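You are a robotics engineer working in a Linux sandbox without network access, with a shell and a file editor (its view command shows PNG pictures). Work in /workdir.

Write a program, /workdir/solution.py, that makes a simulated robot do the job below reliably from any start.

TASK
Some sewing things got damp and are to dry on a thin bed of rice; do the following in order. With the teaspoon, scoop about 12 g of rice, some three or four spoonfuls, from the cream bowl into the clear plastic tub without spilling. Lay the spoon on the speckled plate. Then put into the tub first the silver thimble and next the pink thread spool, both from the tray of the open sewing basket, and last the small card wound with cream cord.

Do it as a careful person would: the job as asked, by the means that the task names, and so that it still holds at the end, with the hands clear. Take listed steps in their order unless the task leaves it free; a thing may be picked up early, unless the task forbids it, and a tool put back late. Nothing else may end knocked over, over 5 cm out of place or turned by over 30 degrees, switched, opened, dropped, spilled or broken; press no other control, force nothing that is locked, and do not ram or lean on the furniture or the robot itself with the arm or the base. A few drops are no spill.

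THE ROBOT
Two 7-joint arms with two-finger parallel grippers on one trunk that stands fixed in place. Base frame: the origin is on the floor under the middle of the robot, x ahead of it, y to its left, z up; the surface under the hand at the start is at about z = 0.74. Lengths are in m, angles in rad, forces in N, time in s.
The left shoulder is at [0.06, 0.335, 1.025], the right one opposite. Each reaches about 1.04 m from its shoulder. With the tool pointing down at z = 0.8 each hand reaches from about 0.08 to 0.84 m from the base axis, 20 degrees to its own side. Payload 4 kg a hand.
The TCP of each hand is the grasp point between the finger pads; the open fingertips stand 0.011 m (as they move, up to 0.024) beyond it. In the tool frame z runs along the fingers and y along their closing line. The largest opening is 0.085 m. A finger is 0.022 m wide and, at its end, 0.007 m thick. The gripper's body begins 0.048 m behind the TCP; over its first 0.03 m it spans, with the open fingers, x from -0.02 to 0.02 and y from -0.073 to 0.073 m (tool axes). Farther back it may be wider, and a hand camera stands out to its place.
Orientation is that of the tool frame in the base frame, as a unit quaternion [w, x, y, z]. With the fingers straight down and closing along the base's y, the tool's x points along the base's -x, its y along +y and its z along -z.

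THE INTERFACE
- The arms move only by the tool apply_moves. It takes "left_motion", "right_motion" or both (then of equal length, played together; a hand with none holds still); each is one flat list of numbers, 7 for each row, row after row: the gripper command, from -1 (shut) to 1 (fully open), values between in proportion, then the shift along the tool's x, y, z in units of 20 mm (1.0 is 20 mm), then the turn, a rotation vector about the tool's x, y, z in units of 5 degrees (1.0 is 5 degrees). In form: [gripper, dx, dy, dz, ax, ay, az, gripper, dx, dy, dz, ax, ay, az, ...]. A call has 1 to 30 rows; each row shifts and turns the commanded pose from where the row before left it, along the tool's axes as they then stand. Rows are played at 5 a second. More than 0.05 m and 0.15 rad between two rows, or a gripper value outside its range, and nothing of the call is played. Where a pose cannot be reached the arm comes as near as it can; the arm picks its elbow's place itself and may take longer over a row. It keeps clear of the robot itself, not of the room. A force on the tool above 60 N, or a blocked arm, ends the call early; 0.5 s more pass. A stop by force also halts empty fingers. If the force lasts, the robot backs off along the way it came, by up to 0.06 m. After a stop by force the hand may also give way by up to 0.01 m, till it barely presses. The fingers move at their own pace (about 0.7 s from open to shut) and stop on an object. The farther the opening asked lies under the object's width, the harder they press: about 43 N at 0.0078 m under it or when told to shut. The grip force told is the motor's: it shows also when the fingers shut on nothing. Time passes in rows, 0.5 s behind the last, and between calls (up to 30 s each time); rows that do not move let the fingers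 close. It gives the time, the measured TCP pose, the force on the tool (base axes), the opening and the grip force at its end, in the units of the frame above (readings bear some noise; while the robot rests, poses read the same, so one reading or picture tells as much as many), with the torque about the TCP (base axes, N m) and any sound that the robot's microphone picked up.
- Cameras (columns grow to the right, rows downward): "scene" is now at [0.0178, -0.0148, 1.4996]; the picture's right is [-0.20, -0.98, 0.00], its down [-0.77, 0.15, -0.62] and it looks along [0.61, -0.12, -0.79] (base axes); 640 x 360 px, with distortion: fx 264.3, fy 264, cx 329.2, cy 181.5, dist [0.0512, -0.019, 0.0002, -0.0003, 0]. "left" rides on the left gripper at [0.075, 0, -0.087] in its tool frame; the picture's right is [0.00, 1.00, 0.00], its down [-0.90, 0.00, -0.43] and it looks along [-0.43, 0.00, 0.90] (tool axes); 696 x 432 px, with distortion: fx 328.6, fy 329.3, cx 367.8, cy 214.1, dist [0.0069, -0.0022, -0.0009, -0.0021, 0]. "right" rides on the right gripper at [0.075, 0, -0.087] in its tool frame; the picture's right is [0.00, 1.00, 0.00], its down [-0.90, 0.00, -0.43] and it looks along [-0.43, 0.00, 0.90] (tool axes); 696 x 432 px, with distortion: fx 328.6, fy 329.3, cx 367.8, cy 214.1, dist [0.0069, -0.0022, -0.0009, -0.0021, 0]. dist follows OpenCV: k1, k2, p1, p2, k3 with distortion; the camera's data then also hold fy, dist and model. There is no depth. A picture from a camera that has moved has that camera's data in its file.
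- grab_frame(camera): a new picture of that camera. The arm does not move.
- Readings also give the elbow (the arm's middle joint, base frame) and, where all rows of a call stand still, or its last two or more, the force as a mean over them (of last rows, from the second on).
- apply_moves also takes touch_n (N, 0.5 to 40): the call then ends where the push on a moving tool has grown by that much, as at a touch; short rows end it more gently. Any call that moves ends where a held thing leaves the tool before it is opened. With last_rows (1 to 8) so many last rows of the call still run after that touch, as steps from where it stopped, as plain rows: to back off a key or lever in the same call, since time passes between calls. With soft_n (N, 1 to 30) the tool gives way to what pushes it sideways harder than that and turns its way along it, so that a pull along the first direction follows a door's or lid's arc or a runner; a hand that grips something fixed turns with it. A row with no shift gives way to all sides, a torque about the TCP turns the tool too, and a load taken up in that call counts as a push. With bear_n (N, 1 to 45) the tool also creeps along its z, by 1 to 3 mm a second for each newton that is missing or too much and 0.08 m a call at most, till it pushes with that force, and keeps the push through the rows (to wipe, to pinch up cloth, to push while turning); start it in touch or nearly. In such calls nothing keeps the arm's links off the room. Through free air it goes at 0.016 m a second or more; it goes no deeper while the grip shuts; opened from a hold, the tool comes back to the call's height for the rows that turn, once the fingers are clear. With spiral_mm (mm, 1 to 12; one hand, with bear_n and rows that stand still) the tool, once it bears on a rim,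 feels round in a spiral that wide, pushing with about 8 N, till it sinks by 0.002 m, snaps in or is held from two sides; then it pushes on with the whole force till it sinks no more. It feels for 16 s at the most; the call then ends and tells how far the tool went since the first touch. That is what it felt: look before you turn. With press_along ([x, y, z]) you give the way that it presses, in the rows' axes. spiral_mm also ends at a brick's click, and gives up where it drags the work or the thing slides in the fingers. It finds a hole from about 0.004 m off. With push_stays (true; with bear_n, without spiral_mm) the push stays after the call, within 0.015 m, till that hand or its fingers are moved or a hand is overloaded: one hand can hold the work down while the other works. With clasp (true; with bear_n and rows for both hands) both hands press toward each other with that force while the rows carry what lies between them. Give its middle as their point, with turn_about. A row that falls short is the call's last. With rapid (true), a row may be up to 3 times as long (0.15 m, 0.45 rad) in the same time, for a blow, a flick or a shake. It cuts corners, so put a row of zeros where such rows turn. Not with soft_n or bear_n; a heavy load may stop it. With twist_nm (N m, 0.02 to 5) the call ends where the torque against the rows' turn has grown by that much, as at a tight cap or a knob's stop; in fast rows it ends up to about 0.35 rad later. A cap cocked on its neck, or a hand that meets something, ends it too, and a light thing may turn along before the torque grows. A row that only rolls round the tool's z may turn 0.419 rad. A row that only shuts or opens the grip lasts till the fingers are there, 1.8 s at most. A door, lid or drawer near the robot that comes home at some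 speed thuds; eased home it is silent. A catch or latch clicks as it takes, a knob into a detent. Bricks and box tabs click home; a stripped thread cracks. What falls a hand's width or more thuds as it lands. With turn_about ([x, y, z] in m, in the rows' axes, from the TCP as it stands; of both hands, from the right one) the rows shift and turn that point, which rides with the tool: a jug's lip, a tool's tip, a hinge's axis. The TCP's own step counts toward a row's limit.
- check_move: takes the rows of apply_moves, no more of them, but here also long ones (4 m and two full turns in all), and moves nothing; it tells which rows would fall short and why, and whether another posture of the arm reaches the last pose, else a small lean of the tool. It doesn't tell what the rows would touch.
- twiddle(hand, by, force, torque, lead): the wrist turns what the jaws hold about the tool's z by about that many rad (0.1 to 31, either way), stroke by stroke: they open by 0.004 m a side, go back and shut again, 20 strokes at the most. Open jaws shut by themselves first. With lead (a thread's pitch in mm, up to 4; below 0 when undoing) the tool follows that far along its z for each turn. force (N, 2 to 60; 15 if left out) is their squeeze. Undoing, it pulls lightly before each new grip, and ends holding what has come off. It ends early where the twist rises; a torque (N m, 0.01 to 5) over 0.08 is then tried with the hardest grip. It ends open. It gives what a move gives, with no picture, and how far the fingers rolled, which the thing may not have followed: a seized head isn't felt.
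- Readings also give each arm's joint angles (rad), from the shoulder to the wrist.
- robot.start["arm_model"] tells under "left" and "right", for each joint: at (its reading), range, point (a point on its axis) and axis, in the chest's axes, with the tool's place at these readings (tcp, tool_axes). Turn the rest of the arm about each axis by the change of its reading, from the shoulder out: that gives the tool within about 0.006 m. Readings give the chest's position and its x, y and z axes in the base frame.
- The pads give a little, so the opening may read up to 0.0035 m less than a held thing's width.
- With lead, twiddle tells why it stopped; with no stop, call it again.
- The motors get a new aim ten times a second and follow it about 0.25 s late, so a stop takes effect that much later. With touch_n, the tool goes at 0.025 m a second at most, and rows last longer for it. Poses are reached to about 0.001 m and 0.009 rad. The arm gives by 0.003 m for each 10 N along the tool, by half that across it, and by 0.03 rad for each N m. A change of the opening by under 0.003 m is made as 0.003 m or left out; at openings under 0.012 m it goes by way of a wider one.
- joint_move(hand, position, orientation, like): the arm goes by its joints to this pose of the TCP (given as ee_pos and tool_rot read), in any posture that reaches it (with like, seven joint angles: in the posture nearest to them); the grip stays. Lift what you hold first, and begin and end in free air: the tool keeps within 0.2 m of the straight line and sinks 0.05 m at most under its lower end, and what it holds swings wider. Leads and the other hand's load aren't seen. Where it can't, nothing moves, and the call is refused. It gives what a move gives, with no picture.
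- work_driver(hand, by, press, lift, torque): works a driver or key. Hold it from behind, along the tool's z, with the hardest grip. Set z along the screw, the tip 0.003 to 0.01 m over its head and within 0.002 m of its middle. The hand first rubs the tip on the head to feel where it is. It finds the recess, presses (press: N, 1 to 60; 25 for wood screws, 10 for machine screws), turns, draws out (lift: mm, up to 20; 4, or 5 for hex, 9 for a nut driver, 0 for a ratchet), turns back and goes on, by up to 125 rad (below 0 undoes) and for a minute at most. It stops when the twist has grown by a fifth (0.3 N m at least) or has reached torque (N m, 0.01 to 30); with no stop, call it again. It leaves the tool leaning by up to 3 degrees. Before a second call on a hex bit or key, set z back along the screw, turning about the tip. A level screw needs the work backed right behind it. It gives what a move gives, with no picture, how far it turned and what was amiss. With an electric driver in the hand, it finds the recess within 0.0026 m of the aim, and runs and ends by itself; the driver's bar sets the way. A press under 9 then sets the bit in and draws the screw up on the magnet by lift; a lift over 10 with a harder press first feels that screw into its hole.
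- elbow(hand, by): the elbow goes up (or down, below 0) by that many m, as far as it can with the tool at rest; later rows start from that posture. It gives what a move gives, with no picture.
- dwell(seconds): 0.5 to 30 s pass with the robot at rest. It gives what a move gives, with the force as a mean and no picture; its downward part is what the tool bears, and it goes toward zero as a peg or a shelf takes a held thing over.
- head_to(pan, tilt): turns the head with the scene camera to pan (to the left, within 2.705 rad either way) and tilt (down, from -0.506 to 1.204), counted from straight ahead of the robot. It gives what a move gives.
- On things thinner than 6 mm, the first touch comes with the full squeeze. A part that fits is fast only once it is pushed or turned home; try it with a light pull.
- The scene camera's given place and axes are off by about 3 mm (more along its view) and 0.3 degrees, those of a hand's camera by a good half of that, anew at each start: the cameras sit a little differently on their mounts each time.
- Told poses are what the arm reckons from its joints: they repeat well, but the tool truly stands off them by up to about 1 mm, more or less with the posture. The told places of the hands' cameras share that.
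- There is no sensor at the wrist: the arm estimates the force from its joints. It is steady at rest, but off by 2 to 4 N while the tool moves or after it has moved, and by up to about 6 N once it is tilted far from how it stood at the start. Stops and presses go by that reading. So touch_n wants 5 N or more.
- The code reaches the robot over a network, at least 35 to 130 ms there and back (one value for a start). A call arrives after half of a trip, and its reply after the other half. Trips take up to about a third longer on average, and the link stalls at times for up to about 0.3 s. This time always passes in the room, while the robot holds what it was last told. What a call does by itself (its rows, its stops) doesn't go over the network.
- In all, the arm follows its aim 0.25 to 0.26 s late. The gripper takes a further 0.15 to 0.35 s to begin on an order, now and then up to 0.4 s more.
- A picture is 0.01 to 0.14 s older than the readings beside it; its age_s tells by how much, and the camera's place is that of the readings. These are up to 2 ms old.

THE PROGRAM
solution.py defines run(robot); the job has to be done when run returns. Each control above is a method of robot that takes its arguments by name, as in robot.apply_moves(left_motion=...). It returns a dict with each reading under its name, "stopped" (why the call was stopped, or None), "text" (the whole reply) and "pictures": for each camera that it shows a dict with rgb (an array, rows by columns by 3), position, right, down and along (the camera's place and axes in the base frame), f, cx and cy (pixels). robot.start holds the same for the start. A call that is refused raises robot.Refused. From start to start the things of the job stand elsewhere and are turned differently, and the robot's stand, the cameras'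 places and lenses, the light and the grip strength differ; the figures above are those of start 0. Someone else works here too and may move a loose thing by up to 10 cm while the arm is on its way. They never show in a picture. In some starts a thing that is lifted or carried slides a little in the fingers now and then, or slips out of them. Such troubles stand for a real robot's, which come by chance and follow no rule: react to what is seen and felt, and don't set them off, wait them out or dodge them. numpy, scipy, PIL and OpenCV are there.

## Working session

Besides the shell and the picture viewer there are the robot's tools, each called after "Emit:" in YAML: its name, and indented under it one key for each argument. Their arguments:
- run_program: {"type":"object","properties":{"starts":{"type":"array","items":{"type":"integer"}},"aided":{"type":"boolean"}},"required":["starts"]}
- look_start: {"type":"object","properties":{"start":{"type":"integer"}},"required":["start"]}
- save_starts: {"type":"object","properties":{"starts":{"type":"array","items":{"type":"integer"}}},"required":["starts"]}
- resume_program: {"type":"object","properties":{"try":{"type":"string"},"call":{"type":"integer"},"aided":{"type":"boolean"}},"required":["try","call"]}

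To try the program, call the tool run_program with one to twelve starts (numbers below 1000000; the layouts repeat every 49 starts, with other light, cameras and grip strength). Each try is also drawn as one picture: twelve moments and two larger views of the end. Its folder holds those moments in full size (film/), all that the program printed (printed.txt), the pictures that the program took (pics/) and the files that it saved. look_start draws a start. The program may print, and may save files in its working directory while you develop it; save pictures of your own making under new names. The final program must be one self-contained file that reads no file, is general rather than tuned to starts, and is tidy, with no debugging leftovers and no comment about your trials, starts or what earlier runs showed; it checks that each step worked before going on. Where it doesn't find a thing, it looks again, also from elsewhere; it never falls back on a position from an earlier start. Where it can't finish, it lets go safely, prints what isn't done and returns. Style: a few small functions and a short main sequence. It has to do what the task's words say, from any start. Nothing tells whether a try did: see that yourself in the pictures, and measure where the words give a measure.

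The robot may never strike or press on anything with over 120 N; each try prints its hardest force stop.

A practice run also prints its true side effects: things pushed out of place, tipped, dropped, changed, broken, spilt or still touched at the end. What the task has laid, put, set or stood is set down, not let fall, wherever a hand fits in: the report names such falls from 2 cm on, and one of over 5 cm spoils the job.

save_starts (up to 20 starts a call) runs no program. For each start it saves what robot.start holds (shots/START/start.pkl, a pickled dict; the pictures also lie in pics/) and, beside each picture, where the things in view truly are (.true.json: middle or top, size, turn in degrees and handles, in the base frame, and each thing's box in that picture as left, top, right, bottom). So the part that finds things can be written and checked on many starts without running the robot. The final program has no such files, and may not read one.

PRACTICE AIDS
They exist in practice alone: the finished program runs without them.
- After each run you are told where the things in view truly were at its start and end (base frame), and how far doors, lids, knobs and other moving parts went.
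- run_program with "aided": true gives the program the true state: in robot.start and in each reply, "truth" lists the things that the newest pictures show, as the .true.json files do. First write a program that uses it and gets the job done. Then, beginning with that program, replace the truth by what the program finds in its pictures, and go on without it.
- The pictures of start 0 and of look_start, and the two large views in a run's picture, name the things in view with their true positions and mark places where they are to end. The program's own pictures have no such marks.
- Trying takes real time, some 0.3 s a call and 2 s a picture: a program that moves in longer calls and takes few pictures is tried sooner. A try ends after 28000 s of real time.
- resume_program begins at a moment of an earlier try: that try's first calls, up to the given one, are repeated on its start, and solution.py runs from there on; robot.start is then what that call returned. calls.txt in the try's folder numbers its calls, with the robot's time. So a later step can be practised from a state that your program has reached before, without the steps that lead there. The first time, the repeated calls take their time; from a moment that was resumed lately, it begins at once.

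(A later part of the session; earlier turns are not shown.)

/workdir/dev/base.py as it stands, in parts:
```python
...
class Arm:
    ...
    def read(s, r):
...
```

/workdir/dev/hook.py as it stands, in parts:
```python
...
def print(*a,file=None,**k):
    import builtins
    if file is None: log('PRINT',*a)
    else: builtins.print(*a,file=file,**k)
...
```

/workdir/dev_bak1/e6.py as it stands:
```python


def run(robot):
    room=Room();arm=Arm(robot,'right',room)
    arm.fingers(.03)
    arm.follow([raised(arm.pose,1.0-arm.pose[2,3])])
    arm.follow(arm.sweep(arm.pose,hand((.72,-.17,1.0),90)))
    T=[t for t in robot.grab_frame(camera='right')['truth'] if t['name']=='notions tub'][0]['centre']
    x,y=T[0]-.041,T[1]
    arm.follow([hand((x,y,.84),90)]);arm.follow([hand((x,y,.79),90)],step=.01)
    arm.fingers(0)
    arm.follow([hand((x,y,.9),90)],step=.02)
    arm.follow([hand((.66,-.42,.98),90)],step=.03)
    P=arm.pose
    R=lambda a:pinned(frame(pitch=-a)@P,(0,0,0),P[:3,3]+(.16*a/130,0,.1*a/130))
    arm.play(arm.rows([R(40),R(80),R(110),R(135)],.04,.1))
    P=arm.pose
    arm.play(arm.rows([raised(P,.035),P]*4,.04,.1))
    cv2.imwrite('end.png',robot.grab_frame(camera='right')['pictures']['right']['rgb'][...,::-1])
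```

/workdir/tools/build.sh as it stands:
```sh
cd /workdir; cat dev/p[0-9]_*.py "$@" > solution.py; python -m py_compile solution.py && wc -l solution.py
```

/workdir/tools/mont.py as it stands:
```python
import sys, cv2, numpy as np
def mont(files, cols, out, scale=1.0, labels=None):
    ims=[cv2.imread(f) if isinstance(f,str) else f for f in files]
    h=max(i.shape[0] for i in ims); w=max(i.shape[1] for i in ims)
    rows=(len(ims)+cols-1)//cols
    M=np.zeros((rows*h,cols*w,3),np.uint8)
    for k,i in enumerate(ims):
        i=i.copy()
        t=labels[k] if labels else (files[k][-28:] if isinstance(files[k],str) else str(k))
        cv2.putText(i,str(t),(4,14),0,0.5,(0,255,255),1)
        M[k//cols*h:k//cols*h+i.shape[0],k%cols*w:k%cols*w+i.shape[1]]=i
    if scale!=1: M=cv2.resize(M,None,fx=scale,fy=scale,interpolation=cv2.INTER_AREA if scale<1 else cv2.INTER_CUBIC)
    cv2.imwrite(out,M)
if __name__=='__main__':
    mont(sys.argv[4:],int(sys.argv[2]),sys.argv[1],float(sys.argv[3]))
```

```bash
cd /workdir; python - <<'E'
s=open('dev/p1_geom.py').read()
if not s.startswith('"""'):
    s='"""Spoons rice into the tub, lays the spoon on the plate, and puts thimble, pink spool and cord card on the rice."""\n'+s
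    open('dev/p1_geom.py','w').write(s)
E
rm -rf dev_bak3; cp -r dev dev_bak3; sh tools/build.sh; python -c "import ast;ast.parse(open('solution.py').read())"; python -m pyflakes solution.py 2>/dev/null; wc -l solution.py; grep -c "truth\|pickle" solution.py
```

```text
1064 solution.py
1064 solution.py
0
```

Emit:
run_program:
  starts: [150,151,152,153,154,155,156,157,158,159,160,161]

```text
start 150: the program ran to its end; ended at 377 s after 268 calls; force stops 0; side effects: none; picture: runs/057_start150/film.png
truly, at the start (base frame, m): teaspoon middle [0.34, -0.069, 0.747], turned 17.0 degrees; cereal bowl middle [0.59, -0.2, 0.774], turned 90.0 degrees; notions tub middle [0.77, -0.18, 0.765], turned 90.0 degrees; plate middle [0.38, -0.468, 0.753], turned -31.0 degrees; thimble middle [0.725, 0.375, 0.82], turned 90.0 degrees; thread spool middle [0.785, 0.35, 0.825], turned 90.0 degrees; card of piping cord middle [0.482, 0.0, 0.755], turned 166.0 degrees; drinking glass middle [0.405, -0.178, 0.814], turned 90.0 degrees; starch can cap middle [0.498, 0.342, 0.864], turned 100.0 degrees; steam iron middle [0.66, 0.168, 0.863], turned -81.0 degrees; starch can middle [0.498, 0.342, 0.803], turned 100.0 degrees; thread spool middle [0.65, 0.275, 0.825], turned 90.0 degrees; steam iron cord middle [0.428, 0.272, 0.749]; thread spool middle [0.605, 0.362, 0.825], turned 90.0 degrees; notions tray middle [0.69, 0.319, 0.821], turned 90.0 degrees; steam iron plug middle [0.33, 0.507, 0.875], turned 0.0 degrees
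truly, at the end (base frame, m): teaspoon middle [0.383, -0.464, 0.753], turned 90.0 degrees; cereal bowl middle [0.59, -0.2, 0.774], turned 90.0 degrees; notions tub middle [0.766, -0.177, 0.765], turned 92.0 degrees; plate middle [0.38, -0.468, 0.753], turned -31.0 degrees; thimble middle [0.744, -0.136, 0.756], turned 107.0 degrees; thread spool middle [0.788, -0.146, 0.762], turned 107.0 degrees; card of piping cord middle [0.765, -0.192, 0.763], turned -177.0 degrees; sewing basket lid middle [0.69, 0.46, 0.914], turned to 108.0 degrees (shut 0.0, open 108.0); starch can cap middle [0.498, 0.342, 0.864], turned 100.0 degrees; thread spool middle [0.605, 0.362, 0.825], turned 90.0 degrees; thread spool middle [0.65, 0.275, 0.825], turned 90.0 degrees; notions tray middle [0.69, 0.319, 0.821], turned 90.0 degrees; drinking glass middle [0.405, -0.178, 0.814], turned 90.0 degrees; starch can middle [0.498, 0.342, 0.803], turned 100.0 degrees; steam iron middle [0.66, 0.168, 0.863], turned -81.0 degrees; elastic roll middle [0.765, 0.272, 0.824], turned 90.0 degrees
truly, parts that move: sewing basket lid turns from 0 (shut) to 108 (open) degrees: 108 at the start, 108 to 108 on the way, 108 at the end; steam iron heat dial turns from 0 (shut) to 270 (open) degrees: 0 at the start, 0 to 0 on the way, 0 at the end; basket handle turns from -116 (shut) to 116 (open) degrees: 116 at the start, 116 to 116 on the way, 116 at the end

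start 151: the program ran to its end; ended at 358 s after 262 calls; force stops 0; side effects: none; picture: runs/057_start151/film.png
truly, at the start (base frame, m): teaspoon middle [0.455, -0.045, 0.747], turned -1.0 degrees; cereal bowl middle [0.59, -0.2, 0.774], turned 90.0 degrees; notions tub middle [0.77, -0.18, 0.765], turned 90.0 degrees; plate middle [0.377, -0.544, 0.753], turned -8.0 degrees; thimble middle [0.725, 0.375, 0.82], turned 90.0 degrees; thread spool middle [0.785, 0.35, 0.825], turned 90.0 degrees; card of piping cord middle [0.499, 0.06, 0.755], turned 105.0 degrees; starch can cap middle [0.498, 0.342, 0.864], turned 100.0 degrees; steam iron middle [0.66, 0.169, 0.863], turned -81.0 degrees; drinking glass middle [0.405, -0.178, 0.814], turned 90.0 degrees; thread spool middle [0.65, 0.275, 0.825], turned 90.0 degrees; starch can middle [0.498, 0.342, 0.803], turned 100.0 degrees; thread spool middle [0.605, 0.362, 0.825], turned 90.0 degrees; steam iron cord middle [0.428, 0.272, 0.749]; notions tray middle [0.69, 0.319, 0.821], turned 90.0 degrees; sewing basket lid middle [0.69, 0.461, 0.914], turned to 108.0 degrees (shut 0.0, open 108.0)
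truly, at the end (base frame, m): teaspoon middle [0.378, -0.541, 0.754], turned 90.0 degrees; cereal bowl middle [0.59, -0.2, 0.774], turned 90.0 degrees; notions tub middle [0.767, -0.174, 0.765], turned 92.0 degrees; plate middle [0.377, -0.544, 0.753], turned -8.0 degrees; thimble middle [0.745, -0.134, 0.757], turned 83.0 degrees; thread spool middle [0.787, -0.14, 0.762], turned 104.0 degrees; card of piping cord middle [0.763, -0.188, 0.762], turned -177.0 degrees; sewing basket lid middle [0.69, 0.461, 0.914], turned to 108.0 degrees (shut 0.0, open 108.0); starch can cap middle [0.498, 0.342, 0.864], turned 100.0 degrees; thread spool middle [0.605, 0.362, 0.825], turned 90.0 degrees; thread spool middle [0.65, 0.275, 0.825], turned 90.0 degrees; notions tray middle [0.69, 0.319, 0.821], turned 90.0 degrees; drinking glass middle [0.405, -0.178, 0.814], turned 90.0 degrees; starch can middle [0.498, 0.342, 0.803], turned 100.0 degrees; steam iron middle [0.66, 0.169, 0.863], turned -81.0 degrees; elastic roll middle [0.765, 0.272, 0.824], turned 90.0 degrees
truly, parts that move: sewing basket lid turns from 0 (shut) to 108 (open) degrees: 108 at the start, 108 to 108 on the way, 108 at the end; steam iron heat dial turns from 0 (shut) to 270 (open) degrees: 0 at the start, 0 to 0 on the way, 0 at the end; basket handle turns from -116 (shut) to 116 (open) degrees: 116 at the start, 116 to 116 on the way, 116 at the end
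The thimble was set down, but it cannot be made out in the tub.

start 152: the program ran to its end; ended at 401 s after 278 calls; force stops 0; side effects: none; picture: runs/057_start152/film.png
truly, at the start (base frame, m): teaspoon middle [0.349, -0.142, 0.747], turned -70.0 degrees; cereal bowl middle [0.64, -0.2, 0.774], turned 90.0 degrees; notions tub middle [0.82, -0.18, 0.765], turned 90.0 degrees; plate middle [0.422, -0.459, 0.753], turned 107.0 degrees; thread spool middle [0.835, 0.35, 0.825], turned 90.0 degrees; card of piping cord middle [0.508, 0.032, 0.755], turned 169.0 degrees; starch can cap middle [0.548, 0.342, 0.864], turned 100.0 degrees; steam iron middle [0.71, 0.169, 0.863], turned -81.0 degrees; starch can middle [0.548, 0.342, 0.803], turned 100.0 degrees; steam iron cord middle [0.478, 0.272, 0.749]; thread spool middle [0.7, 0.275, 0.825], turned 90.0 degrees; thread spool middle [0.655, 0.362, 0.825], turned 90.0 degrees; drinking glass middle [0.455, -0.178, 0.814], turned 90.0 degrees; notions tray middle [0.74, 0.319, 0.821], turned 90.0 degrees; sewing basket middle [0.74, 0.319, 0.784], turned 90.0 degrees; steam iron plug middle [0.38, 0.507, 0.875], turned 0.0 degrees
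truly, at the end (base frame, m): teaspoon middle [0.422, -0.443, 0.758], turned -90.0 degrees; cereal bowl middle [0.64, -0.2, 0.774], turned 90.0 degrees; notions tub middle [0.812, -0.172, 0.765], turned 95.0 degrees; plate middle [0.422, -0.459, 0.753], turned 107.0 degrees; thread spool middle [0.834, -0.139, 0.761], turned 113.0 degrees; card of piping cord middle [0.814, -0.187, 0.763], turned -175.0 degrees; starch can cap middle [0.548, 0.342, 0.864], turned 100.0 degrees; sewing basket lid middle [0.74, 0.461, 0.914], turned to 108.0 degrees (shut 0.0, open 108.0); thread spool middle [0.655, 0.362, 0.825], turned 90.0 degrees; drinking glass middle [0.455, -0.178, 0.814], turned 90.0 degrees; thread spool middle [0.7, 0.275, 0.825], turned 90.0 degrees; starch can middle [0.548, 0.342, 0.803], turned 100.0 degrees; notions tray middle [0.74, 0.319, 0.821], turned 90.0 degrees; steam iron middle [0.71, 0.169, 0.863], turned -81.0 degrees; steam iron plug middle [0.38, 0.507, 0.875], turned 0.0 degrees; sewing basket middle [0.74, 0.319, 0.784], turned 90.0 degrees
truly, parts that move: sewing basket lid turns from 0 (shut) to 108 (open) degrees: 108 at the start, 108 to 108 on the way, 108 at the end; steam iron heat dial turns from 0 (shut) to 270 (open) degrees: 0 at the start, 0 to 0 on the way, 0 at the end; basket handle turns from -116 (shut) to 116 (open) degrees: 116 at the start, 116 to 116 on the way, 116 at the end

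start 153: the program ran to its end; ended at 508 s after 353 calls; force stops 0; side effects: none; picture: runs/057_start153/film.png
truly, at the start (base frame, m): teaspoon middle [0.287, -0.047, 0.747], turned 109.0 degrees; cereal bowl middle [0.54, -0.2, 0.774], turned 90.0 degrees; notions tub middle [0.72, -0.18, 0.765], turned 90.0 degrees; plate middle [0.376, -0.399, 0.753], turned -90.0 degrees; thread spool middle [0.735, 0.35, 0.825], turned 90.0 degrees; card of piping cord middle [0.394, -0.022, 0.755], turned -34.0 degrees; starch can cap middle [0.448, 0.342, 0.864], turned 100.0 degrees; drinking glass middle [0.355, -0.178, 0.814], turned 90.0 degrees; steam iron middle [0.61, 0.169, 0.863], turned -81.0 degrees; thread spool middle [0.6, 0.275, 0.825], turned 90.0 degrees; starch can middle [0.448, 0.342, 0.803], turned 100.0 degrees; thread spool middle [0.555, 0.362, 0.825], turned 90.0 degrees; steam iron cord middle [0.378, 0.272, 0.749]; notions tray middle [0.64, 0.319, 0.821], turned 90.0 degrees; sewing basket lid middle [0.64, 0.461, 0.914], turned to 108.0 degrees (shut 0.0, open 108.0); elastic roll middle [0.715, 0.272, 0.824], turned 90.0 degrees
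truly, at the end (base frame, m): teaspoon middle [0.371, -0.41, 0.757], turned 60.0 degrees; cereal bowl middle [0.54, -0.2, 0.774], turned 90.0 degrees; notions tub middle [0.713, -0.176, 0.765], turned 94.0 degrees; plate middle [0.376, -0.399, 0.753], turned -90.0 degrees; thimble middle [0.691, -0.136, 0.757], turned 97.0 degrees; thread spool middle [0.731, -0.14, 0.761], turned 76.0 degrees; card of piping cord middle [0.715, -0.192, 0.764], turned 5.0 degrees; sewing basket lid middle [0.64, 0.461, 0.914], turned to 108.0 degrees (shut 0.0, open 108.0); starch can cap middle [0.448, 0.342, 0.864], turned 100.0 degrees; thread spool middle [0.555, 0.362, 0.825], turned 90.0 degrees; thread spool middle [0.6, 0.275, 0.825], turned 90.0 degrees; notions tray middle [0.64, 0.319, 0.821], turned 90.0 degrees; elastic roll middle [0.715, 0.272, 0.824], turned 90.0 degrees; steam iron middle [0.61, 0.169, 0.863], turned -81.0 degrees; sewing basket middle [0.64, 0.319, 0.784], turned 90.0 degrees; basket handle middle [0.64, 0.409, 0.772], turned to 116.0 degrees (shut -116.0, open 116.0)
truly, parts that move: sewing basket lid turns from 0 (shut) to 108 (open) degrees: 108 at the start, 108 to 108 on the way, 108 at the end; steam iron heat dial turns from 0 (shut) to 270 (open) degrees: 0 at the start, 0 to 0 on the way, 0 at the end; basket handle turns from -116 (shut) to 116 (open) degrees: 116 at the start, 116 to 116 on the way, 116 at the end
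The spoon was set down, but it cannot be made out in the plate.

start 154: the program ran to its end; ended at 459 s after 337 calls; force stops 0; side effects: none; picture: runs/057_start154/film.png
truly, at the start (base frame, m): teaspoon middle [0.337, 0.01, 0.747], turned 60.0 degrees; cereal bowl middle [0.59, -0.15, 0.774], turned 90.0 degrees; notions tub middle [0.77, -0.13, 0.765], turned 90.0 degrees; plate middle [0.373, -0.375, 0.753], turned 19.0 degrees; thimble middle [0.725, 0.425, 0.82], turned 90.0 degrees; thread spool middle [0.785, 0.4, 0.825], turned 90.0 degrees; card of piping cord middle [0.5, 0.085, 0.755], turned -144.0 degrees; drinking glass middle [0.405, -0.128, 0.814], turned 90.0 degrees; starch can cap middle [0.498, 0.392, 0.864], turned 100.0 degrees; steam iron middle [0.66, 0.218, 0.863], turned -81.0 degrees; starch can middle [0.498, 0.392, 0.803], turned 100.0 degrees; steam iron cord middle [0.428, 0.322, 0.749]; thread spool middle [0.65, 0.325, 0.825], turned 90.0 degrees; thread spool middle [0.605, 0.412, 0.825], turned 90.0 degrees; steam iron plug middle [0.33, 0.557, 0.875], turned 0.0 degrees; notions tray middle [0.69, 0.369, 0.821], turned 90.0 degrees
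truly, at the end (base frame, m): teaspoon middle [0.374, -0.382, 0.756], turned 90.0 degrees; cereal bowl middle [0.59, -0.15, 0.774], turned 90.0 degrees; notions tub middle [0.768, -0.126, 0.765], turned 92.0 degrees; plate middle [0.373, -0.375, 0.753], turned 19.0 degrees; thimble middle [0.742, -0.09, 0.756], turned 89.0 degrees; thread spool middle [0.786, -0.093, 0.761], turned 110.0 degrees; card of piping cord middle [0.767, -0.142, 0.763], turned -177.0 degrees; starch can cap middle [0.498, 0.392, 0.864], turned 100.0 degrees; sewing basket lid middle [0.69, 0.51, 0.914], turned to 108.0 degrees (shut 0.0, open 108.0); thread spool middle [0.65, 0.325, 0.825], turned 90.0 degrees; thread spool middle [0.605, 0.412, 0.825], turned 90.0 degrees; steam iron middle [0.66, 0.218, 0.863], turned -81.0 degrees; notions tray middle [0.69, 0.369, 0.821], turned 90.0 degrees; elastic roll middle [0.765, 0.322, 0.824], turned 90.0 degrees; starch can middle [0.498, 0.392, 0.803], turned 100.0 degrees; drinking glass middle [0.405, -0.128, 0.814], turned 90.0 degrees
truly, parts that move: sewing basket lid turns from 0 (shut) to 108 (open) degrees: 108 at the start, 108 to 108 on the way, 108 at the end; steam iron heat dial turns from 0 (shut) to 270 (open) degrees: 0 at the start, 0 to 0 on the way, 0 at the end; basket handle turns from -116 (shut) to 116 (open) degrees: 116 at the start, 116 to 116 on the way, 116 at the end
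Trouble: the spoon slipped out.

start 155: the program ran to its end; ended at 430 s after 310 calls; force stops 0; side effects: none; picture: runs/057_start155/film.png
truly, at the start (base frame, m): teaspoon middle [0.415, 0.053, 0.747], turned 11.0 degrees; cereal bowl middle [0.64, -0.15, 0.774], turned 90.0 degrees; notions tub middle [0.82, -0.13, 0.765], turned 90.0 degrees; plate middle [0.441, -0.44, 0.753], turned 28.0 degrees; thimble middle [0.775, 0.425, 0.82], turned 90.0 degrees; thread spool middle [0.835, 0.4, 0.825], turned 90.0 degrees; card of piping cord middle [0.563, -0.02, 0.755], turned -9.0 degrees; drinking glass middle [0.455, -0.128, 0.814], turned 90.0 degrees; starch can cap middle [0.548, 0.392, 0.864], turned 100.0 degrees; steam iron middle [0.71, 0.219, 0.863], turned -81.0 degrees; steam iron cord middle [0.478, 0.322, 0.749]; starch can middle [0.548, 0.392, 0.803], turned 100.0 degrees; steam iron plug middle [0.38, 0.557, 0.875], turned 0.0 degrees; thread spool middle [0.7, 0.325, 0.825], turned 90.0 degrees; thread spool middle [0.655, 0.412, 0.825], turned 90.0 degrees
truly, at the end (base frame, m): teaspoon middle [0.44, -0.441, 0.754], turned -90.0 degrees; cereal bowl middle [0.64, -0.15, 0.774], turned 90.0 degrees; notions tub middle [0.814, -0.125, 0.765], turned 93.0 degrees; plate middle [0.441, -0.44, 0.753], turned 28.0 degrees; thread spool middle [0.834, -0.091, 0.761], turned 74.0 degrees; card of piping cord middle [0.812, -0.139, 0.764], turned 3.0 degrees; starch can cap middle [0.548, 0.392, 0.864], turned 100.0 degrees; sewing basket lid middle [0.74, 0.511, 0.914], turned to 108.0 degrees (shut 0.0, open 108.0); thread spool middle [0.655, 0.412, 0.825], turned 90.0 degrees; thread spool middle [0.7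, 0.325, 0.825], turned 90.0 degrees; steam iron middle [0.71, 0.219, 0.863], turned -81.0 degrees; starch can middle [0.548, 0.392, 0.803], turned 100.0 degrees; drinking glass middle [0.455, -0.128, 0.814], turned 90.0 degrees; notions tray middle [0.74, 0.369, 0.821], turned 90.0 degrees; elastic roll middle [0.815, 0.322, 0.824], turned 90.0 degrees; sewing basket middle [0.74, 0.369, 0.784], turned 90.0 degrees
truly, parts that move: sewing basket lid turns from 0 (shut) to 108 (open) degrees: 108 at the start, 108 to 108 on the way, 108 at the end; steam iron heat dial turns from 0 (shut) to 270 (open) degrees: 0 at the start, 0 to 0 on the way, 0 at the end; basket handle turns from -116 (shut) to 116 (open) degrees: 116 at the start, 116 to 116 on the way, 116 at the end
Trouble: the spoon slipped out.

start 156: the program ran to its end; ended at 374 s after 253 calls; force stops 0; side effects: none; picture: runs/057_start156/film.png
truly, at the start (base frame, m): teaspoon middle [0.289, -0.041, 0.747], turned -77.0 degrees; cereal bowl middle [0.59, -0.2, 0.774], turned 90.0 degrees; notions tub middle [0.77, -0.18, 0.765], turned 90.0 degrees; plate middle [0.359, -0.496, 0.753], turned 175.0 degrees; thimble middle [0.725, 0.375, 0.82], turned 90.0 degrees; thread spool middle [0.785, 0.35, 0.825], turned 90.0 degrees; card of piping cord middle [0.495, 0.018, 0.755], turned 79.0 degrees; drinking glass middle [0.405, -0.178, 0.814], turned 90.0 degrees; starch can cap middle [0.498, 0.342, 0.864], turned 100.0 degrees; steam iron middle [0.66, 0.169, 0.863], turned -81.0 degrees; starch can middle [0.498, 0.342, 0.803], turned 100.0 degrees; steam iron cord middle [0.428, 0.272, 0.749]; thread spool middle [0.65, 0.275, 0.825], turned 90.0 degrees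; thread spool middle [0.605, 0.362, 0.825], turned 90.0 degrees; notions tray middle [0.69, 0.319, 0.821], turned 90.0 degrees; steam iron plug middle [0.33, 0.507, 0.875], turned 0.0 degrees
truly, at the end (base frame, m): teaspoon middle [0.356, -0.503, 0.756], turned 91.0 degrees; cereal bowl middle [0.59, -0.2, 0.774], turned 90.0 degrees; notions tub middle [0.764, -0.176, 0.765], turned 95.0 degrees; plate middle [0.359, -0.496, 0.753], turned 175.0 degrees; thimble middle [0.745, -0.139, 0.758], turned 94.0 degrees; thread spool middle [0.786, -0.135, 0.761], turned 96.0 degrees; card of piping cord middle [0.764, -0.193, 0.764], turned 6.0 degrees; sewing basket lid middle [0.69, 0.461, 0.914], turned to 108.0 degrees (shut 0.0, open 108.0); starch can cap middle [0.498, 0.342, 0.864], turned 100.0 degrees; thread spool middle [0.605, 0.362, 0.825], turned 90.0 degrees; thread spool middle [0.65, 0.275, 0.825], turned 90.0 degrees; notions tray middle [0.69, 0.319, 0.821], turned 90.0 degrees; drinking glass middle [0.405, -0.178, 0.814], turned 90.0 degrees; starch can middle [0.498, 0.342, 0.803], turned 100.0 degrees; steam iron middle [0.66, 0.169, 0.863], turned -81.0 degrees; elastic roll middle [0.765, 0.272, 0.824], turned 90.0 degrees
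truly, parts that move: sewing basket lid turns from 0 (shut) to 108 (open) degrees: 108 at the start, 108 to 108 on the way, 108 at the end; steam iron heat dial turns from 0 (shut) to 270 (open) degrees: 0 at the start, 0 to 0 on the way, 0 at the end; basket handle turns from -116 (shut) to 116 (open) degrees: 116 at the start, 116 to 116 on the way, 116 at the end

start 157: the program ran to its end; ended at 377 s after 280 calls; force stops 0; side effects: none; picture: runs/057_start157/film.png
truly, at the start (base frame, m): teaspoon middle [0.475, -0.023, 0.747], turned -98.0 degrees; cereal bowl middle [0.64, -0.2, 0.774], turned 90.0 degrees; notions tub middle [0.82, -0.18, 0.765], turned 90.0 degrees; plate middle [0.451, -0.432, 0.753], turned 170.0 degrees; thread spool middle [0.835, 0.35, 0.825], turned 90.0 degrees; card of piping cord middle [0.548, 0.042, 0.755], turned -168.0 degrees; starch can cap middle [0.548, 0.342, 0.864], turned 100.0 degrees; steam iron middle [0.71, 0.168, 0.863], turned -81.0 degrees; drinking glass middle [0.455, -0.178, 0.814], turned 90.0 degrees; starch can middle [0.548, 0.342, 0.803], turned 100.0 degrees; thread spool middle [0.7, 0.275, 0.825], turned 90.0 degrees; steam iron cord middle [0.479, 0.272, 0.749]; thread spool middle [0.655, 0.362, 0.825], turned 90.0 degrees; notions tray middle [0.74, 0.319, 0.821], turned 90.0 degrees; sewing basket middle [0.74, 0.319, 0.784], turned 90.0 degrees; steam iron plug middle [0.38, 0.507, 0.875], turned 0.0 degrees
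truly, at the end (base frame, m): teaspoon middle [0.45, -0.43, 0.754], turned 90.0 degrees; cereal bowl middle [0.64, -0.2, 0.774], turned 90.0 degrees; notions tub middle [0.811, -0.17, 0.765], turned 94.0 degrees; plate middle [0.451, -0.432, 0.753], turned 170.0 degrees; thread spool middle [0.829, -0.135, 0.761], turned 110.0 degrees; card of piping cord middle [0.808, -0.182, 0.763], turned -175.0 degrees; starch can cap middle [0.548, 0.342, 0.864], turned 100.0 degrees; sewing basket lid middle [0.74, 0.46, 0.914], turned to 108.0 degrees (shut 0.0, open 108.0); thread spool middle [0.655, 0.362, 0.825], turned 90.0 degrees; drinking glass middle [0.455, -0.178, 0.814], turned 90.0 degrees; thread spool middle [0.7, 0.275, 0.825], turned 90.0 degrees; starch can middle [0.548, 0.342, 0.803], turned 100.0 degrees; notions tray middle [0.74, 0.319, 0.821], turned 90.0 degrees; steam iron middle [0.71, 0.168, 0.863], turned -81.0 degrees; steam iron plug middle [0.38, 0.507, 0.875], turned 0.0 degrees; sewing basket middle [0.74, 0.319, 0.784], turned 90.0 degrees
truly, parts that move: sewing basket lid turns from 0 (shut) to 108 (open) degrees: 108 at the start, 108 to 108 on the way, 108 at the end; steam iron heat dial turns from 0 (shut) to 270 (open) degrees: 0 at the start, 0 to 0 on the way, 0 at the end; basket handle turns from -116 (shut) to 116 (open) degrees: 116 at the start, 116 to 116 on the way, 116 at the end

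start 158: the program ran to its end; ended at 728 s after 552 calls; force stops 0; side effects: none; picture: runs/057_start158/film.png
truly, at the start (base frame, m): teaspoon middle [0.33, -0.006, 0.747], turned 61.0 degrees; cereal bowl middle [0.59, -0.2, 0.774], turned 90.0 degrees; notions tub middle [0.77, -0.18, 0.765], turned 90.0 degrees; plate middle [0.357, -0.445, 0.753], turned 106.0 degrees; thimble middle [0.725, 0.375, 0.82], turned 90.0 degrees; thread spool middle [0.785, 0.35, 0.825], turned 90.0 degrees; card of piping cord middle [0.516, -0.046, 0.755], turned -142.0 degrees; drinking glass middle [0.405, -0.178, 0.814], turned 90.0 degrees; starch can cap middle [0.498, 0.342, 0.864], turned 100.0 degrees; steam iron middle [0.66, 0.169, 0.863], turned -81.0 degrees; steam iron cord middle [0.428, 0.272, 0.749]; thread spool middle [0.65, 0.275, 0.825], turned 90.0 degrees; starch can middle [0.498, 0.342, 0.803], turned 100.0 degrees; thread spool middle [0.605, 0.362, 0.825], turned 90.0 degrees; notions tray middle [0.69, 0.319, 0.821], turned 90.0 degrees; elastic roll middle [0.765, 0.272, 0.824], turned 90.0 degrees
truly, at the end (base frame, m): teaspoon middle [0.356, -0.446, 0.753], turned -119.0 degrees; cereal bowl middle [0.59, -0.2, 0.774], turned 90.0 degrees; notions tub middle [0.768, -0.175, 0.765], turned 92.0 degrees; plate middle [0.357, -0.445, 0.753], turned 106.0 degrees; thimble middle [0.738, -0.136, 0.757], turned 92.0 degrees; thread spool middle [0.789, -0.141, 0.762], turned 71.0 degrees; card of piping cord middle [0.766, -0.189, 0.763], turned -176.0 degrees; sewing basket lid middle [0.69, 0.461, 0.914], turned to 108.0 degrees (shut 0.0, open 108.0); starch can cap middle [0.498, 0.342, 0.864], turned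 100.0 degrees; thread spool middle [0.605, 0.362, 0.825], turned 90.0 degrees; thread spool middle [0.65, 0.275, 0.825], turned 90.0 degrees; notions tray middle [0.69, 0.319, 0.821], turned 90.0 degrees; drinking glass middle [0.405, -0.178, 0.814], turned 90.0 degrees; starch can middle [0.498, 0.342, 0.803], turned 100.0 degrees; steam iron middle [0.66, 0.169, 0.863], turned -81.0 degrees; elastic roll middle [0.765, 0.272, 0.824], turned 90.0 degrees
truly, parts that move: sewing basket lid turns from 0 (shut) to 108 (open) degrees: 108 at the start, 108 to 108 on the way, 108 at the end; steam iron heat dial turns from 0 (shut) to 270 (open) degrees: 0 at the start, 0 to 0 on the way, 0 at the end; basket handle turns from -116 (shut) to 116 (open) degrees: 116 at the start, 116 to 116 on the way, 116 at the end
Trouble: the spoon slipped out.
Trouble: the spoon slipped out.
Trouble: the spoon slipped out.
Trouble: the spoon slipped out.
Trouble: the spoon slipped out.
Trouble: the card slipped out.

start 159: the program ran to its end; ended at 460 s after 325 calls; force stops 0; side effects: none; picture: runs/057_start159/film.png
truly, at the start (base frame, m): teaspoon middle [0.456, -0.004, 0.747], turned -143.0 degrees; cereal bowl middle [0.64, -0.2, 0.774], turned 90.0 degrees; notions tub middle [0.82, -0.18, 0.765], turned 90.0 degrees; plate middle [0.403, -0.437, 0.753], turned 94.0 degrees; thread spool middle [0.835, 0.35, 0.825], turned 90.0 degrees; card of piping cord middle [0.6, 0.028, 0.755], turned 110.0 degrees; drinking glass middle [0.455, -0.178, 0.814], turned 90.0 degrees; starch can cap middle [0.548, 0.342, 0.864], turned 100.0 degrees; steam iron middle [0.71, 0.169, 0.863], turned -81.0 degrees; steam iron cord middle [0.478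, 0.272, 0.749]; starch can middle [0.548, 0.342, 0.803], turned 100.0 degrees; thread spool middle [0.7, 0.275, 0.825], turned 90.0 degrees; thread spool middle [0.655, 0.362, 0.825], turned 90.0 degrees; steam iron plug middle [0.38, 0.507, 0.875], turned 0.0 degrees; notions tray middle [0.74, 0.319, 0.821], turned 90.0 degrees; sewing basket middle [0.74, 0.319, 0.784], turned 90.0 degrees
truly, at the end (base frame, m): teaspoon middle [0.406, -0.425, 0.757], turned -90.0 degrees; cereal bowl middle [0.64, -0.2, 0.774], turned 90.0 degrees; notions tub middle [0.813, -0.172, 0.765], turned 95.0 degrees; plate middle [0.403, -0.437, 0.753], turned 94.0 degrees; thread spool middle [0.828, -0.133, 0.761], turned 79.0 degrees; card of piping cord middle [0.814, -0.186, 0.764], turned -175.0 degrees; starch can cap middle [0.548, 0.342, 0.864], turned 100.0 degrees; sewing basket lid middle [0.74, 0.461, 0.914], turned to 108.0 degrees (shut 0.0, open 108.0); thread spool middle [0.655, 0.362, 0.825], turned 90.0 degrees; drinking glass middle [0.455, -0.178, 0.814], turned 90.0 degrees; thread spool middle [0.7, 0.275, 0.825], turned 90.0 degrees; starch can middle [0.548, 0.342, 0.803], turned 100.0 degrees; notions tray middle [0.74, 0.319, 0.821], turned 90.0 degrees; steam iron middle [0.71, 0.169, 0.863], turned -81.0 degrees; steam iron plug middle [0.38, 0.507, 0.875], turned 0.0 degrees; sewing basket middle [0.74, 0.319, 0.784], turned 90.0 degrees
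truly, parts that move: sewing basket lid turns from 0 (shut) to 108 (open) degrees: 108 at the start, 108 to 108 on the way, 108 at the end; steam iron heat dial turns from 0 (shut) to 270 (open) degrees: 0 at the start, 0 to 0 on the way, 0 at the end; basket handle turns from -116 (shut) to 116 (open) degrees: 116 at the start, 116 to 116 on the way, 116 at the end

start 160: the program ran to its end; ended at 431 s after 297 calls; force stops 0; side effects: none; picture: runs/057_start160/film.png
truly, at the start (base frame, m): teaspoon middle [0.303, -0.075, 0.747], turned 62.0 degrees; cereal bowl middle [0.59, -0.15, 0.774], turned 90.0 degrees; notions tub middle [0.77, -0.13, 0.765], turned 90.0 degrees; plate middle [0.382, -0.485, 0.753], turned 12.0 degrees; thimble middle [0.725, 0.425, 0.82], turned 90.0 degrees; thread spool middle [0.785, 0.4, 0.825], turned 90.0 degrees; card of piping cord middle [0.483, 0.052, 0.755], turned -97.0 degrees; steam iron middle [0.66, 0.219, 0.863], turned -81.0 degrees; drinking glass middle [0.405, -0.128, 0.814], turned 90.0 degrees; starch can cap middle [0.498, 0.392, 0.864], turned 100.0 degrees; thread spool middle [0.65, 0.325, 0.825], turned 90.0 degrees; starch can middle [0.498, 0.392, 0.803], turned 100.0 degrees; thread spool middle [0.605, 0.412, 0.825], turned 90.0 degrees; steam iron cord middle [0.428, 0.322, 0.749]; sewing pin middle [0.739, 0.152, 0.763], turned -86.0 degrees; notions tray middle [0.69, 0.369, 0.821], turned 90.0 degrees
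truly, at the end (base frame, m): teaspoon middle [0.384, -0.476, 0.757], turned -90.0 degrees; cereal bowl middle [0.59, -0.15, 0.774], turned 90.0 degrees; notions tub middle [0.769, -0.123, 0.765], turned 90.0 degrees; plate middle [0.382, -0.485, 0.753], turned 12.0 degrees; thimble middle [0.746, -0.084, 0.754], turned -173.0 degrees; thread spool middle [0.787, -0.091, 0.761], turned 109.0 degrees; card of piping cord middle [0.767, -0.138, 0.763], turned 180.0 degrees; starch can cap middle [0.498, 0.392, 0.864], turned 100.0 degrees; sewing basket lid middle [0.69, 0.511, 0.914], turned to 108.0 degrees (shut 0.0, open 108.0); thread spool middle [0.65, 0.325, 0.825], turned 90.0 degrees; thread spool middle [0.605, 0.412, 0.825], turned 90.0 degrees; steam iron middle [0.66, 0.219, 0.863], turned -81.0 degrees; notions tray middle [0.69, 0.369, 0.821], turned 90.0 degrees; elastic roll middle [0.765, 0.322, 0.824], turned 90.0 degrees; starch can middle [0.498, 0.392, 0.803], turned 100.0 degrees; sewing basket middle [0.69, 0.369, 0.784], turned 90.0 degrees
truly, parts that move: sewing basket lid turns from 0 (shut) to 108 (open) degrees: 108 at the start, 108 to 108 on the way, 108 at the end; steam iron heat dial turns from 0 (shut) to 270 (open) degrees: 0 at the start, 0 to 0 on the way, 0 at the end; basket handle turns from -116 (shut) to 116 (open) degrees: 116 at the start, 116 to 116 on the way, 116 at the end
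Trouble: the thimble slipped out.
The thimble was set down, but it cannot be made out in the tub.

start 161: the program ran to its end; ended at 400 s after 274 calls; force stops 0; side effects: none; picture: runs/057_start161/film.png
truly, at the start (base frame, m): teaspoon middle [0.372, -0.033, 0.747], turned -151.0 degrees; cereal bowl middle [0.59, -0.2, 0.774], turned 90.0 degrees; notions tub middle [0.77, -0.18, 0.765], turned 90.0 degrees; plate middle [0.38, -0.428, 0.753], turned -3.0 degrees; thimble middle [0.725, 0.375, 0.82], turned 90.0 degrees; thread spool middle [0.785, 0.35, 0.825], turned 90.0 degrees; card of piping cord middle [0.505, -0.004, 0.755], turned -7.0 degrees; drinking glass middle [0.405, -0.178, 0.814], turned 90.0 degrees; starch can cap middle [0.498, 0.342, 0.864], turned 100.0 degrees; steam iron middle [0.66, 0.169, 0.863], turned -81.0 degrees; starch can middle [0.498, 0.342, 0.803], turned 100.0 degrees; steam iron cord middle [0.428, 0.272, 0.749]; thread spool middle [0.65, 0.275, 0.825], turned 90.0 degrees; thread spool middle [0.605, 0.362, 0.825], turned 90.0 degrees; steam iron plug middle [0.33, 0.507, 0.875], turned 0.0 degrees; notions tray middle [0.69, 0.319, 0.821], turned 90.0 degrees
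truly, at the end (base frame, m): teaspoon middle [0.38, -0.425, 0.752], turned 90.0 degrees; cereal bowl middle [0.59, -0.2, 0.774], turned 90.0 degrees; notions tub middle [0.764, -0.171, 0.765], turned 94.0 degrees; plate middle [0.38, -0.428, 0.753], turned -3.0 degrees; thimble middle [0.74, -0.122, 0.757], turned 72.0 degrees; thread spool middle [0.784, -0.132, 0.761], turned 82.0 degrees; card of piping cord middle [0.764, -0.184, 0.763], turned 6.0 degrees; sewing basket lid middle [0.69, 0.461, 0.914], turned to 108.0 degrees (shut 0.0, open 108.0); starch can cap middle [0.498, 0.342, 0.864], turned 100.0 degrees; thread spool middle [0.605, 0.362, 0.825], turned 90.0 degrees; thread spool middle [0.65, 0.275, 0.825], turned 90.0 degrees; notions tray middle [0.69, 0.319, 0.821], turned 90.0 degrees; drinking glass middle [0.405, -0.178, 0.814], turned 90.0 degrees; starch can middle [0.498, 0.342, 0.803], turned 100.0 degrees; steam iron middle [0.66, 0.169, 0.863], turned -81.0 degrees; elastic roll middle [0.765, 0.272, 0.824], turned 90.0 degrees
truly, parts that move: sewing basket lid turns from 0 (shut) to 108 (open) degrees: 108 at the start, 108 to 108 on the way, 108 at the end; steam iron heat dial turns from 0 (shut) to 270 (open) degrees: 0 at the start, 0 to 0 on the way, 0 at the end; basket handle turns from -116 (shut) to 116 (open) degrees: 116 at the start, 116 to 116 on the way, 116 at the end
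```

```bash
cd /workdir; ls runs/057_start150/pics | tail -4; cat > tools/ends.py <<'E'
import sys,glob,json,cv2,numpy as np
sys.path.insert(0,'/workdir/tools')
from mont import mont
ims=[];names=[]
for d in sorted(glob.glob(sys.argv[1])):
    f=sorted(glob.glob(d+'/pics/*_right.png'))[-1]
    im=cv2.imread(f); ims.append(im[20:330,200:540]); names.append(d[-8:])
mont(ims,4,'/workdir/view/s.png',0.95,names)
E
python tools/ends.py 'runs/057*'
```

```text
294_right.json
294_right.png
302_right.json
302_right.png
```

View /workdir/view/s.png

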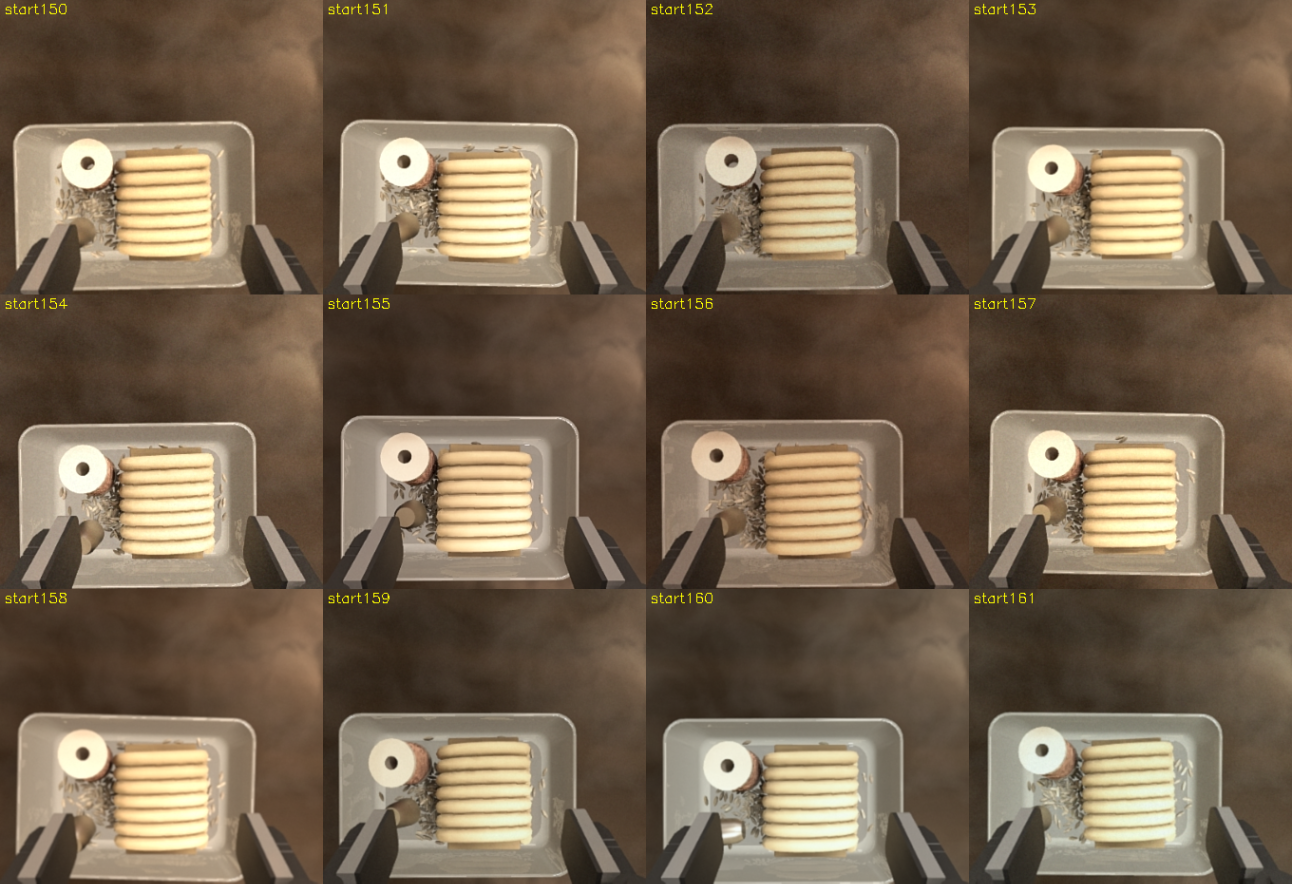

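```bash
cd /workdir; cp solution.py final_v1.py; cat dev/e6.py; sed -n '1,3p;150,160p' runs/057_start150/calls.txt | cut -c1-200
```

```text
def run(robot):
    room=Room();arm=Arm(robot,'right',room)
    if arm.opening<.012:
        arm.command=-1
        arm.follow([raised(arm.pose,1.05-arm.pose[2,3])])
        arm.follow(arm.sweep(arm.pose,hand((.45,-.6,1.05),0,15)))
    arm.fingers(.03)
    arm.follow([raised(arm.pose,1.0-arm.pose[2,3])])
    arm.follow(arm.sweep(arm.pose,hand((.72,-.17,1.0),90)))
    T=[t for t in robot.grab_frame(camera='right')['truth'] if t['name']=='notions tub'][0]['centre']
    x,y=T[0]-.041,T[1]
    arm.follow([hand((x,y,.84),90)]);arm.follow([hand((x,y,.79),90)],step=.01)
    arm.fingers(0)
    arm.follow([hand((x,y,.9),90)],step=.02)
    arm.follow([hand((.66,-.42,.98),90)],step=.03)
    P=arm.pose
    R=lambda a:pinned(frame(pitch=-a)@P,(0,0,0),P[:3,3]+(.16*a/130,0,.1*a/130))
    arm.play(arm.rows([R(40),R(80),R(110),R(135)],.04,.1))
    P=arm.pose
    arm.play(arm.rows([raised(P,.035),P]*4,.04,.1))
    cv2.imwrite('end.png',robot.grab_frame(camera='right')['pictures']['right']['rgb'][...,::-1])
1 1.3 s apply_moves
2 8.4 s joint_move
3 8.5 s grab_frame
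150 235.8 s apply_moves
151 235.8 s grab_frame
152 235.9 s check_move
153 237.5 s apply_moves
154 237.6 s grab_frame
155 237.7 s check_move
156 239.9 s apply_moves
157 241.1 s elbow
158 241.2 s grab_frame
159 243.0 s apply_moves
160 243.1 s check_move
```

```bash
cd /workdir; cat > tools/laid.py <<'E'
import sys,glob,os
for d in sorted(glob.glob(sys.argv[1])):
    fs=sorted((int(os.path.basename(f).split('_')[0]),os.path.basename(f).split('_')[1][:-4]) for f in glob.glob(d+'/pics/*.png'))
    fs=[f for f in fs if f[0]>0]
    # last run of left pictures that begins after >= 15 right ones
    n=0;out=[]
    for i,(k,s) in enumerate(fs):
        if s=='left' and fs[i-1][1]=='right' and i>22: out.append(fs[i-1][0])
    print(d[-12:],out)
E
python tools/laid.py 'runs/057*'; sh tools/build.sh dev/hook.py dev/e6.py
```

```text
057_start150 [173, 230]
057_start151 [155, 222]
057_start152 [155, 238]
057_start153 [266, 322]
057_start154 [247, 304]
057_start155 [219, 272]
057_start156 [155, 213]
057_start157 [173, 242]
057_start158 [448, 507]
057_start159 [208, 289]
057_start160 [173, 261]
057_start161 [157, 234]
1187 solution.py
```

Emit:
resume_program:
  try: "057_start150"
  call: 173
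  aided: true

```text
start 150: the program ran to its end; ended at 286 s after 12 calls; force stops 0; side effects: notions tub tipped; spilled 12 ml or g; notions tub was pushed out of place; thimble is still touched; notions tub is still touched; something was spilt; picture: runs/058_start150/film.png
truly, at the start (base frame, m): teaspoon middle [0.34, -0.069, 0.747], turned 17.0 degrees; cereal bowl middle [0.59, -0.2, 0.774], turned 90.0 degrees; notions tub middle [0.77, -0.18, 0.765], turned 90.0 degrees; plate middle [0.38, -0.468, 0.753], turned -31.0 degrees; thimble middle [0.725, 0.375, 0.82], turned 90.0 degrees; thread spool middle [0.785, 0.35, 0.825], turned 90.0 degrees; card of piping cord middle [0.482, 0.0, 0.755], turned 166.0 degrees; drinking glass middle [0.405, -0.178, 0.814], turned 90.0 degrees; starch can cap middle [0.498, 0.342, 0.864], turned 100.0 degrees; steam iron middle [0.66, 0.168, 0.863], turned -81.0 degrees; starch can middle [0.498, 0.342, 0.803], turned 100.0 degrees; thread spool middle [0.65, 0.275, 0.825], turned 90.0 degrees; steam iron cord middle [0.428, 0.272, 0.749]; thread spool middle [0.605, 0.362, 0.825], turned 90.0 degrees; notions tray middle [0.69, 0.319, 0.821], turned 90.0 degrees; steam iron plug middle [0.33, 0.507, 0.875], turned 0.0 degrees
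truly, at the end (base frame, m): teaspoon middle [0.383, -0.464, 0.753], turned 90.0 degrees; cereal bowl middle [0.59, -0.2, 0.774], turned 90.0 degrees; notions tub middle [0.817, -0.418, 1.136], turned 90.0 degrees; plate middle [0.38, -0.468, 0.753], turned -31.0 degrees; thread spool middle [0.785, 0.35, 0.825], turned 90.0 degrees; card of piping cord middle [0.482, 0.0, 0.755], turned 166.0 degrees; steam iron cord middle [0.428, 0.272, 0.749]; steam iron middle [0.66, 0.168, 0.863], turned -81.0 degrees; starch can middle [0.498, 0.342, 0.803], turned 100.0 degrees; starch can cap middle [0.498, 0.342, 0.864], turned 100.0 degrees; thread spool middle [0.65, 0.275, 0.825], turned 90.0 degrees; thread spool middle [0.605, 0.362, 0.825], turned 90.0 degrees; notions tray middle [0.69, 0.319, 0.821], turned 90.0 degrees; sewing basket middle [0.69, 0.319, 0.784], turned 90.0 degrees; pin dish middle [0.745, 0.102, 0.755], turned 98.0 degrees; drinking glass middle [0.405, -0.178, 0.814], turned 90.0 degrees
truly, parts that move: sewing basket lid turns from 0 (shut) to 108 (open) degrees: 108 at the start, 108 to 108 on the way, 108 at the end; basket handle turns from -116 (shut) to 116 (open) degrees: 116 at the start, 116 to 116 on the way, 116 at the end
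```

Emit:
resume_program:
  try: "057_start151"
  call: 155
  aided: true

```text
start 151: the program ran to its end; ended at 257 s after 12 calls; force stops 0; side effects: notions tub tipped; spilled 12 ml or g; notions tub was pushed out of place; thimble is still touched; notions tub is still touched; something was spilt; picture: runs/059_start151/film.png
truly, at the start (base frame, m): teaspoon middle [0.455, -0.045, 0.747], turned -1.0 degrees; cereal bowl middle [0.59, -0.2, 0.774], turned 90.0 degrees; notions tub middle [0.77, -0.18, 0.765], turned 90.0 degrees; plate middle [0.377, -0.544, 0.753], turned -8.0 degrees; thimble middle [0.725, 0.375, 0.82], turned 90.0 degrees; thread spool middle [0.785, 0.35, 0.825], turned 90.0 degrees; card of piping cord middle [0.499, 0.06, 0.755], turned 105.0 degrees; starch can cap middle [0.498, 0.342, 0.864], turned 100.0 degrees; steam iron middle [0.66, 0.169, 0.863], turned -81.0 degrees; drinking glass middle [0.405, -0.178, 0.814], turned 90.0 degrees; thread spool middle [0.65, 0.275, 0.825], turned 90.0 degrees; starch can middle [0.498, 0.342, 0.803], turned 100.0 degrees; thread spool middle [0.605, 0.362, 0.825], turned 90.0 degrees; steam iron cord middle [0.428, 0.272, 0.749]; notions tray middle [0.69, 0.319, 0.821], turned 90.0 degrees; sewing basket lid middle [0.69, 0.461, 0.914], turned to 108.0 degrees (shut 0.0, open 108.0)
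truly, at the end (base frame, m): teaspoon middle [0.378, -0.541, 0.754], turned 90.0 degrees; cereal bowl middle [0.59, -0.2, 0.774], turned 90.0 degrees; notions tub middle [0.817, -0.42, 1.134], turned 90.0 degrees; plate middle [0.377, -0.544, 0.753], turned -8.0 degrees; thimble middle [0.725, 0.374, 0.87], turned 90.0 degrees; thread spool middle [0.785, 0.35, 0.825], turned 90.0 degrees; card of piping cord middle [0.499, 0.06, 0.755], turned 105.0 degrees; sewing basket lid middle [0.69, 0.461, 0.914], turned to 108.0 degrees (shut 0.0, open 108.0); notions tray middle [0.69, 0.319, 0.821], turned 90.0 degrees; elastic roll middle [0.765, 0.272, 0.824], turned 90.0 degrees; basket handle middle [0.69, 0.409, 0.772], turned to 116.0 degrees (shut -116.0, open 116.0); sewing basket middle [0.69, 0.319, 0.784], turned 90.0 degrees; thread spool middle [0.605, 0.362, 0.825], turned 90.0 degrees; thread spool middle [0.65, 0.275, 0.825], turned 90.0 degrees; starch can cap middle [0.498, 0.342, 0.864], turned 100.0 degrees; steam iron middle [0.66, 0.169, 0.863], turned -81.0 degrees
truly, parts that move: sewing basket lid turns from 0 (shut) to 108 (open) degrees: 108 at the start, 108 to 108 on the way, 108 at the end; basket handle turns from -116 (shut) to 116 (open) degrees: 116 at the start, 116 to 116 on the way, 116 at the end
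```

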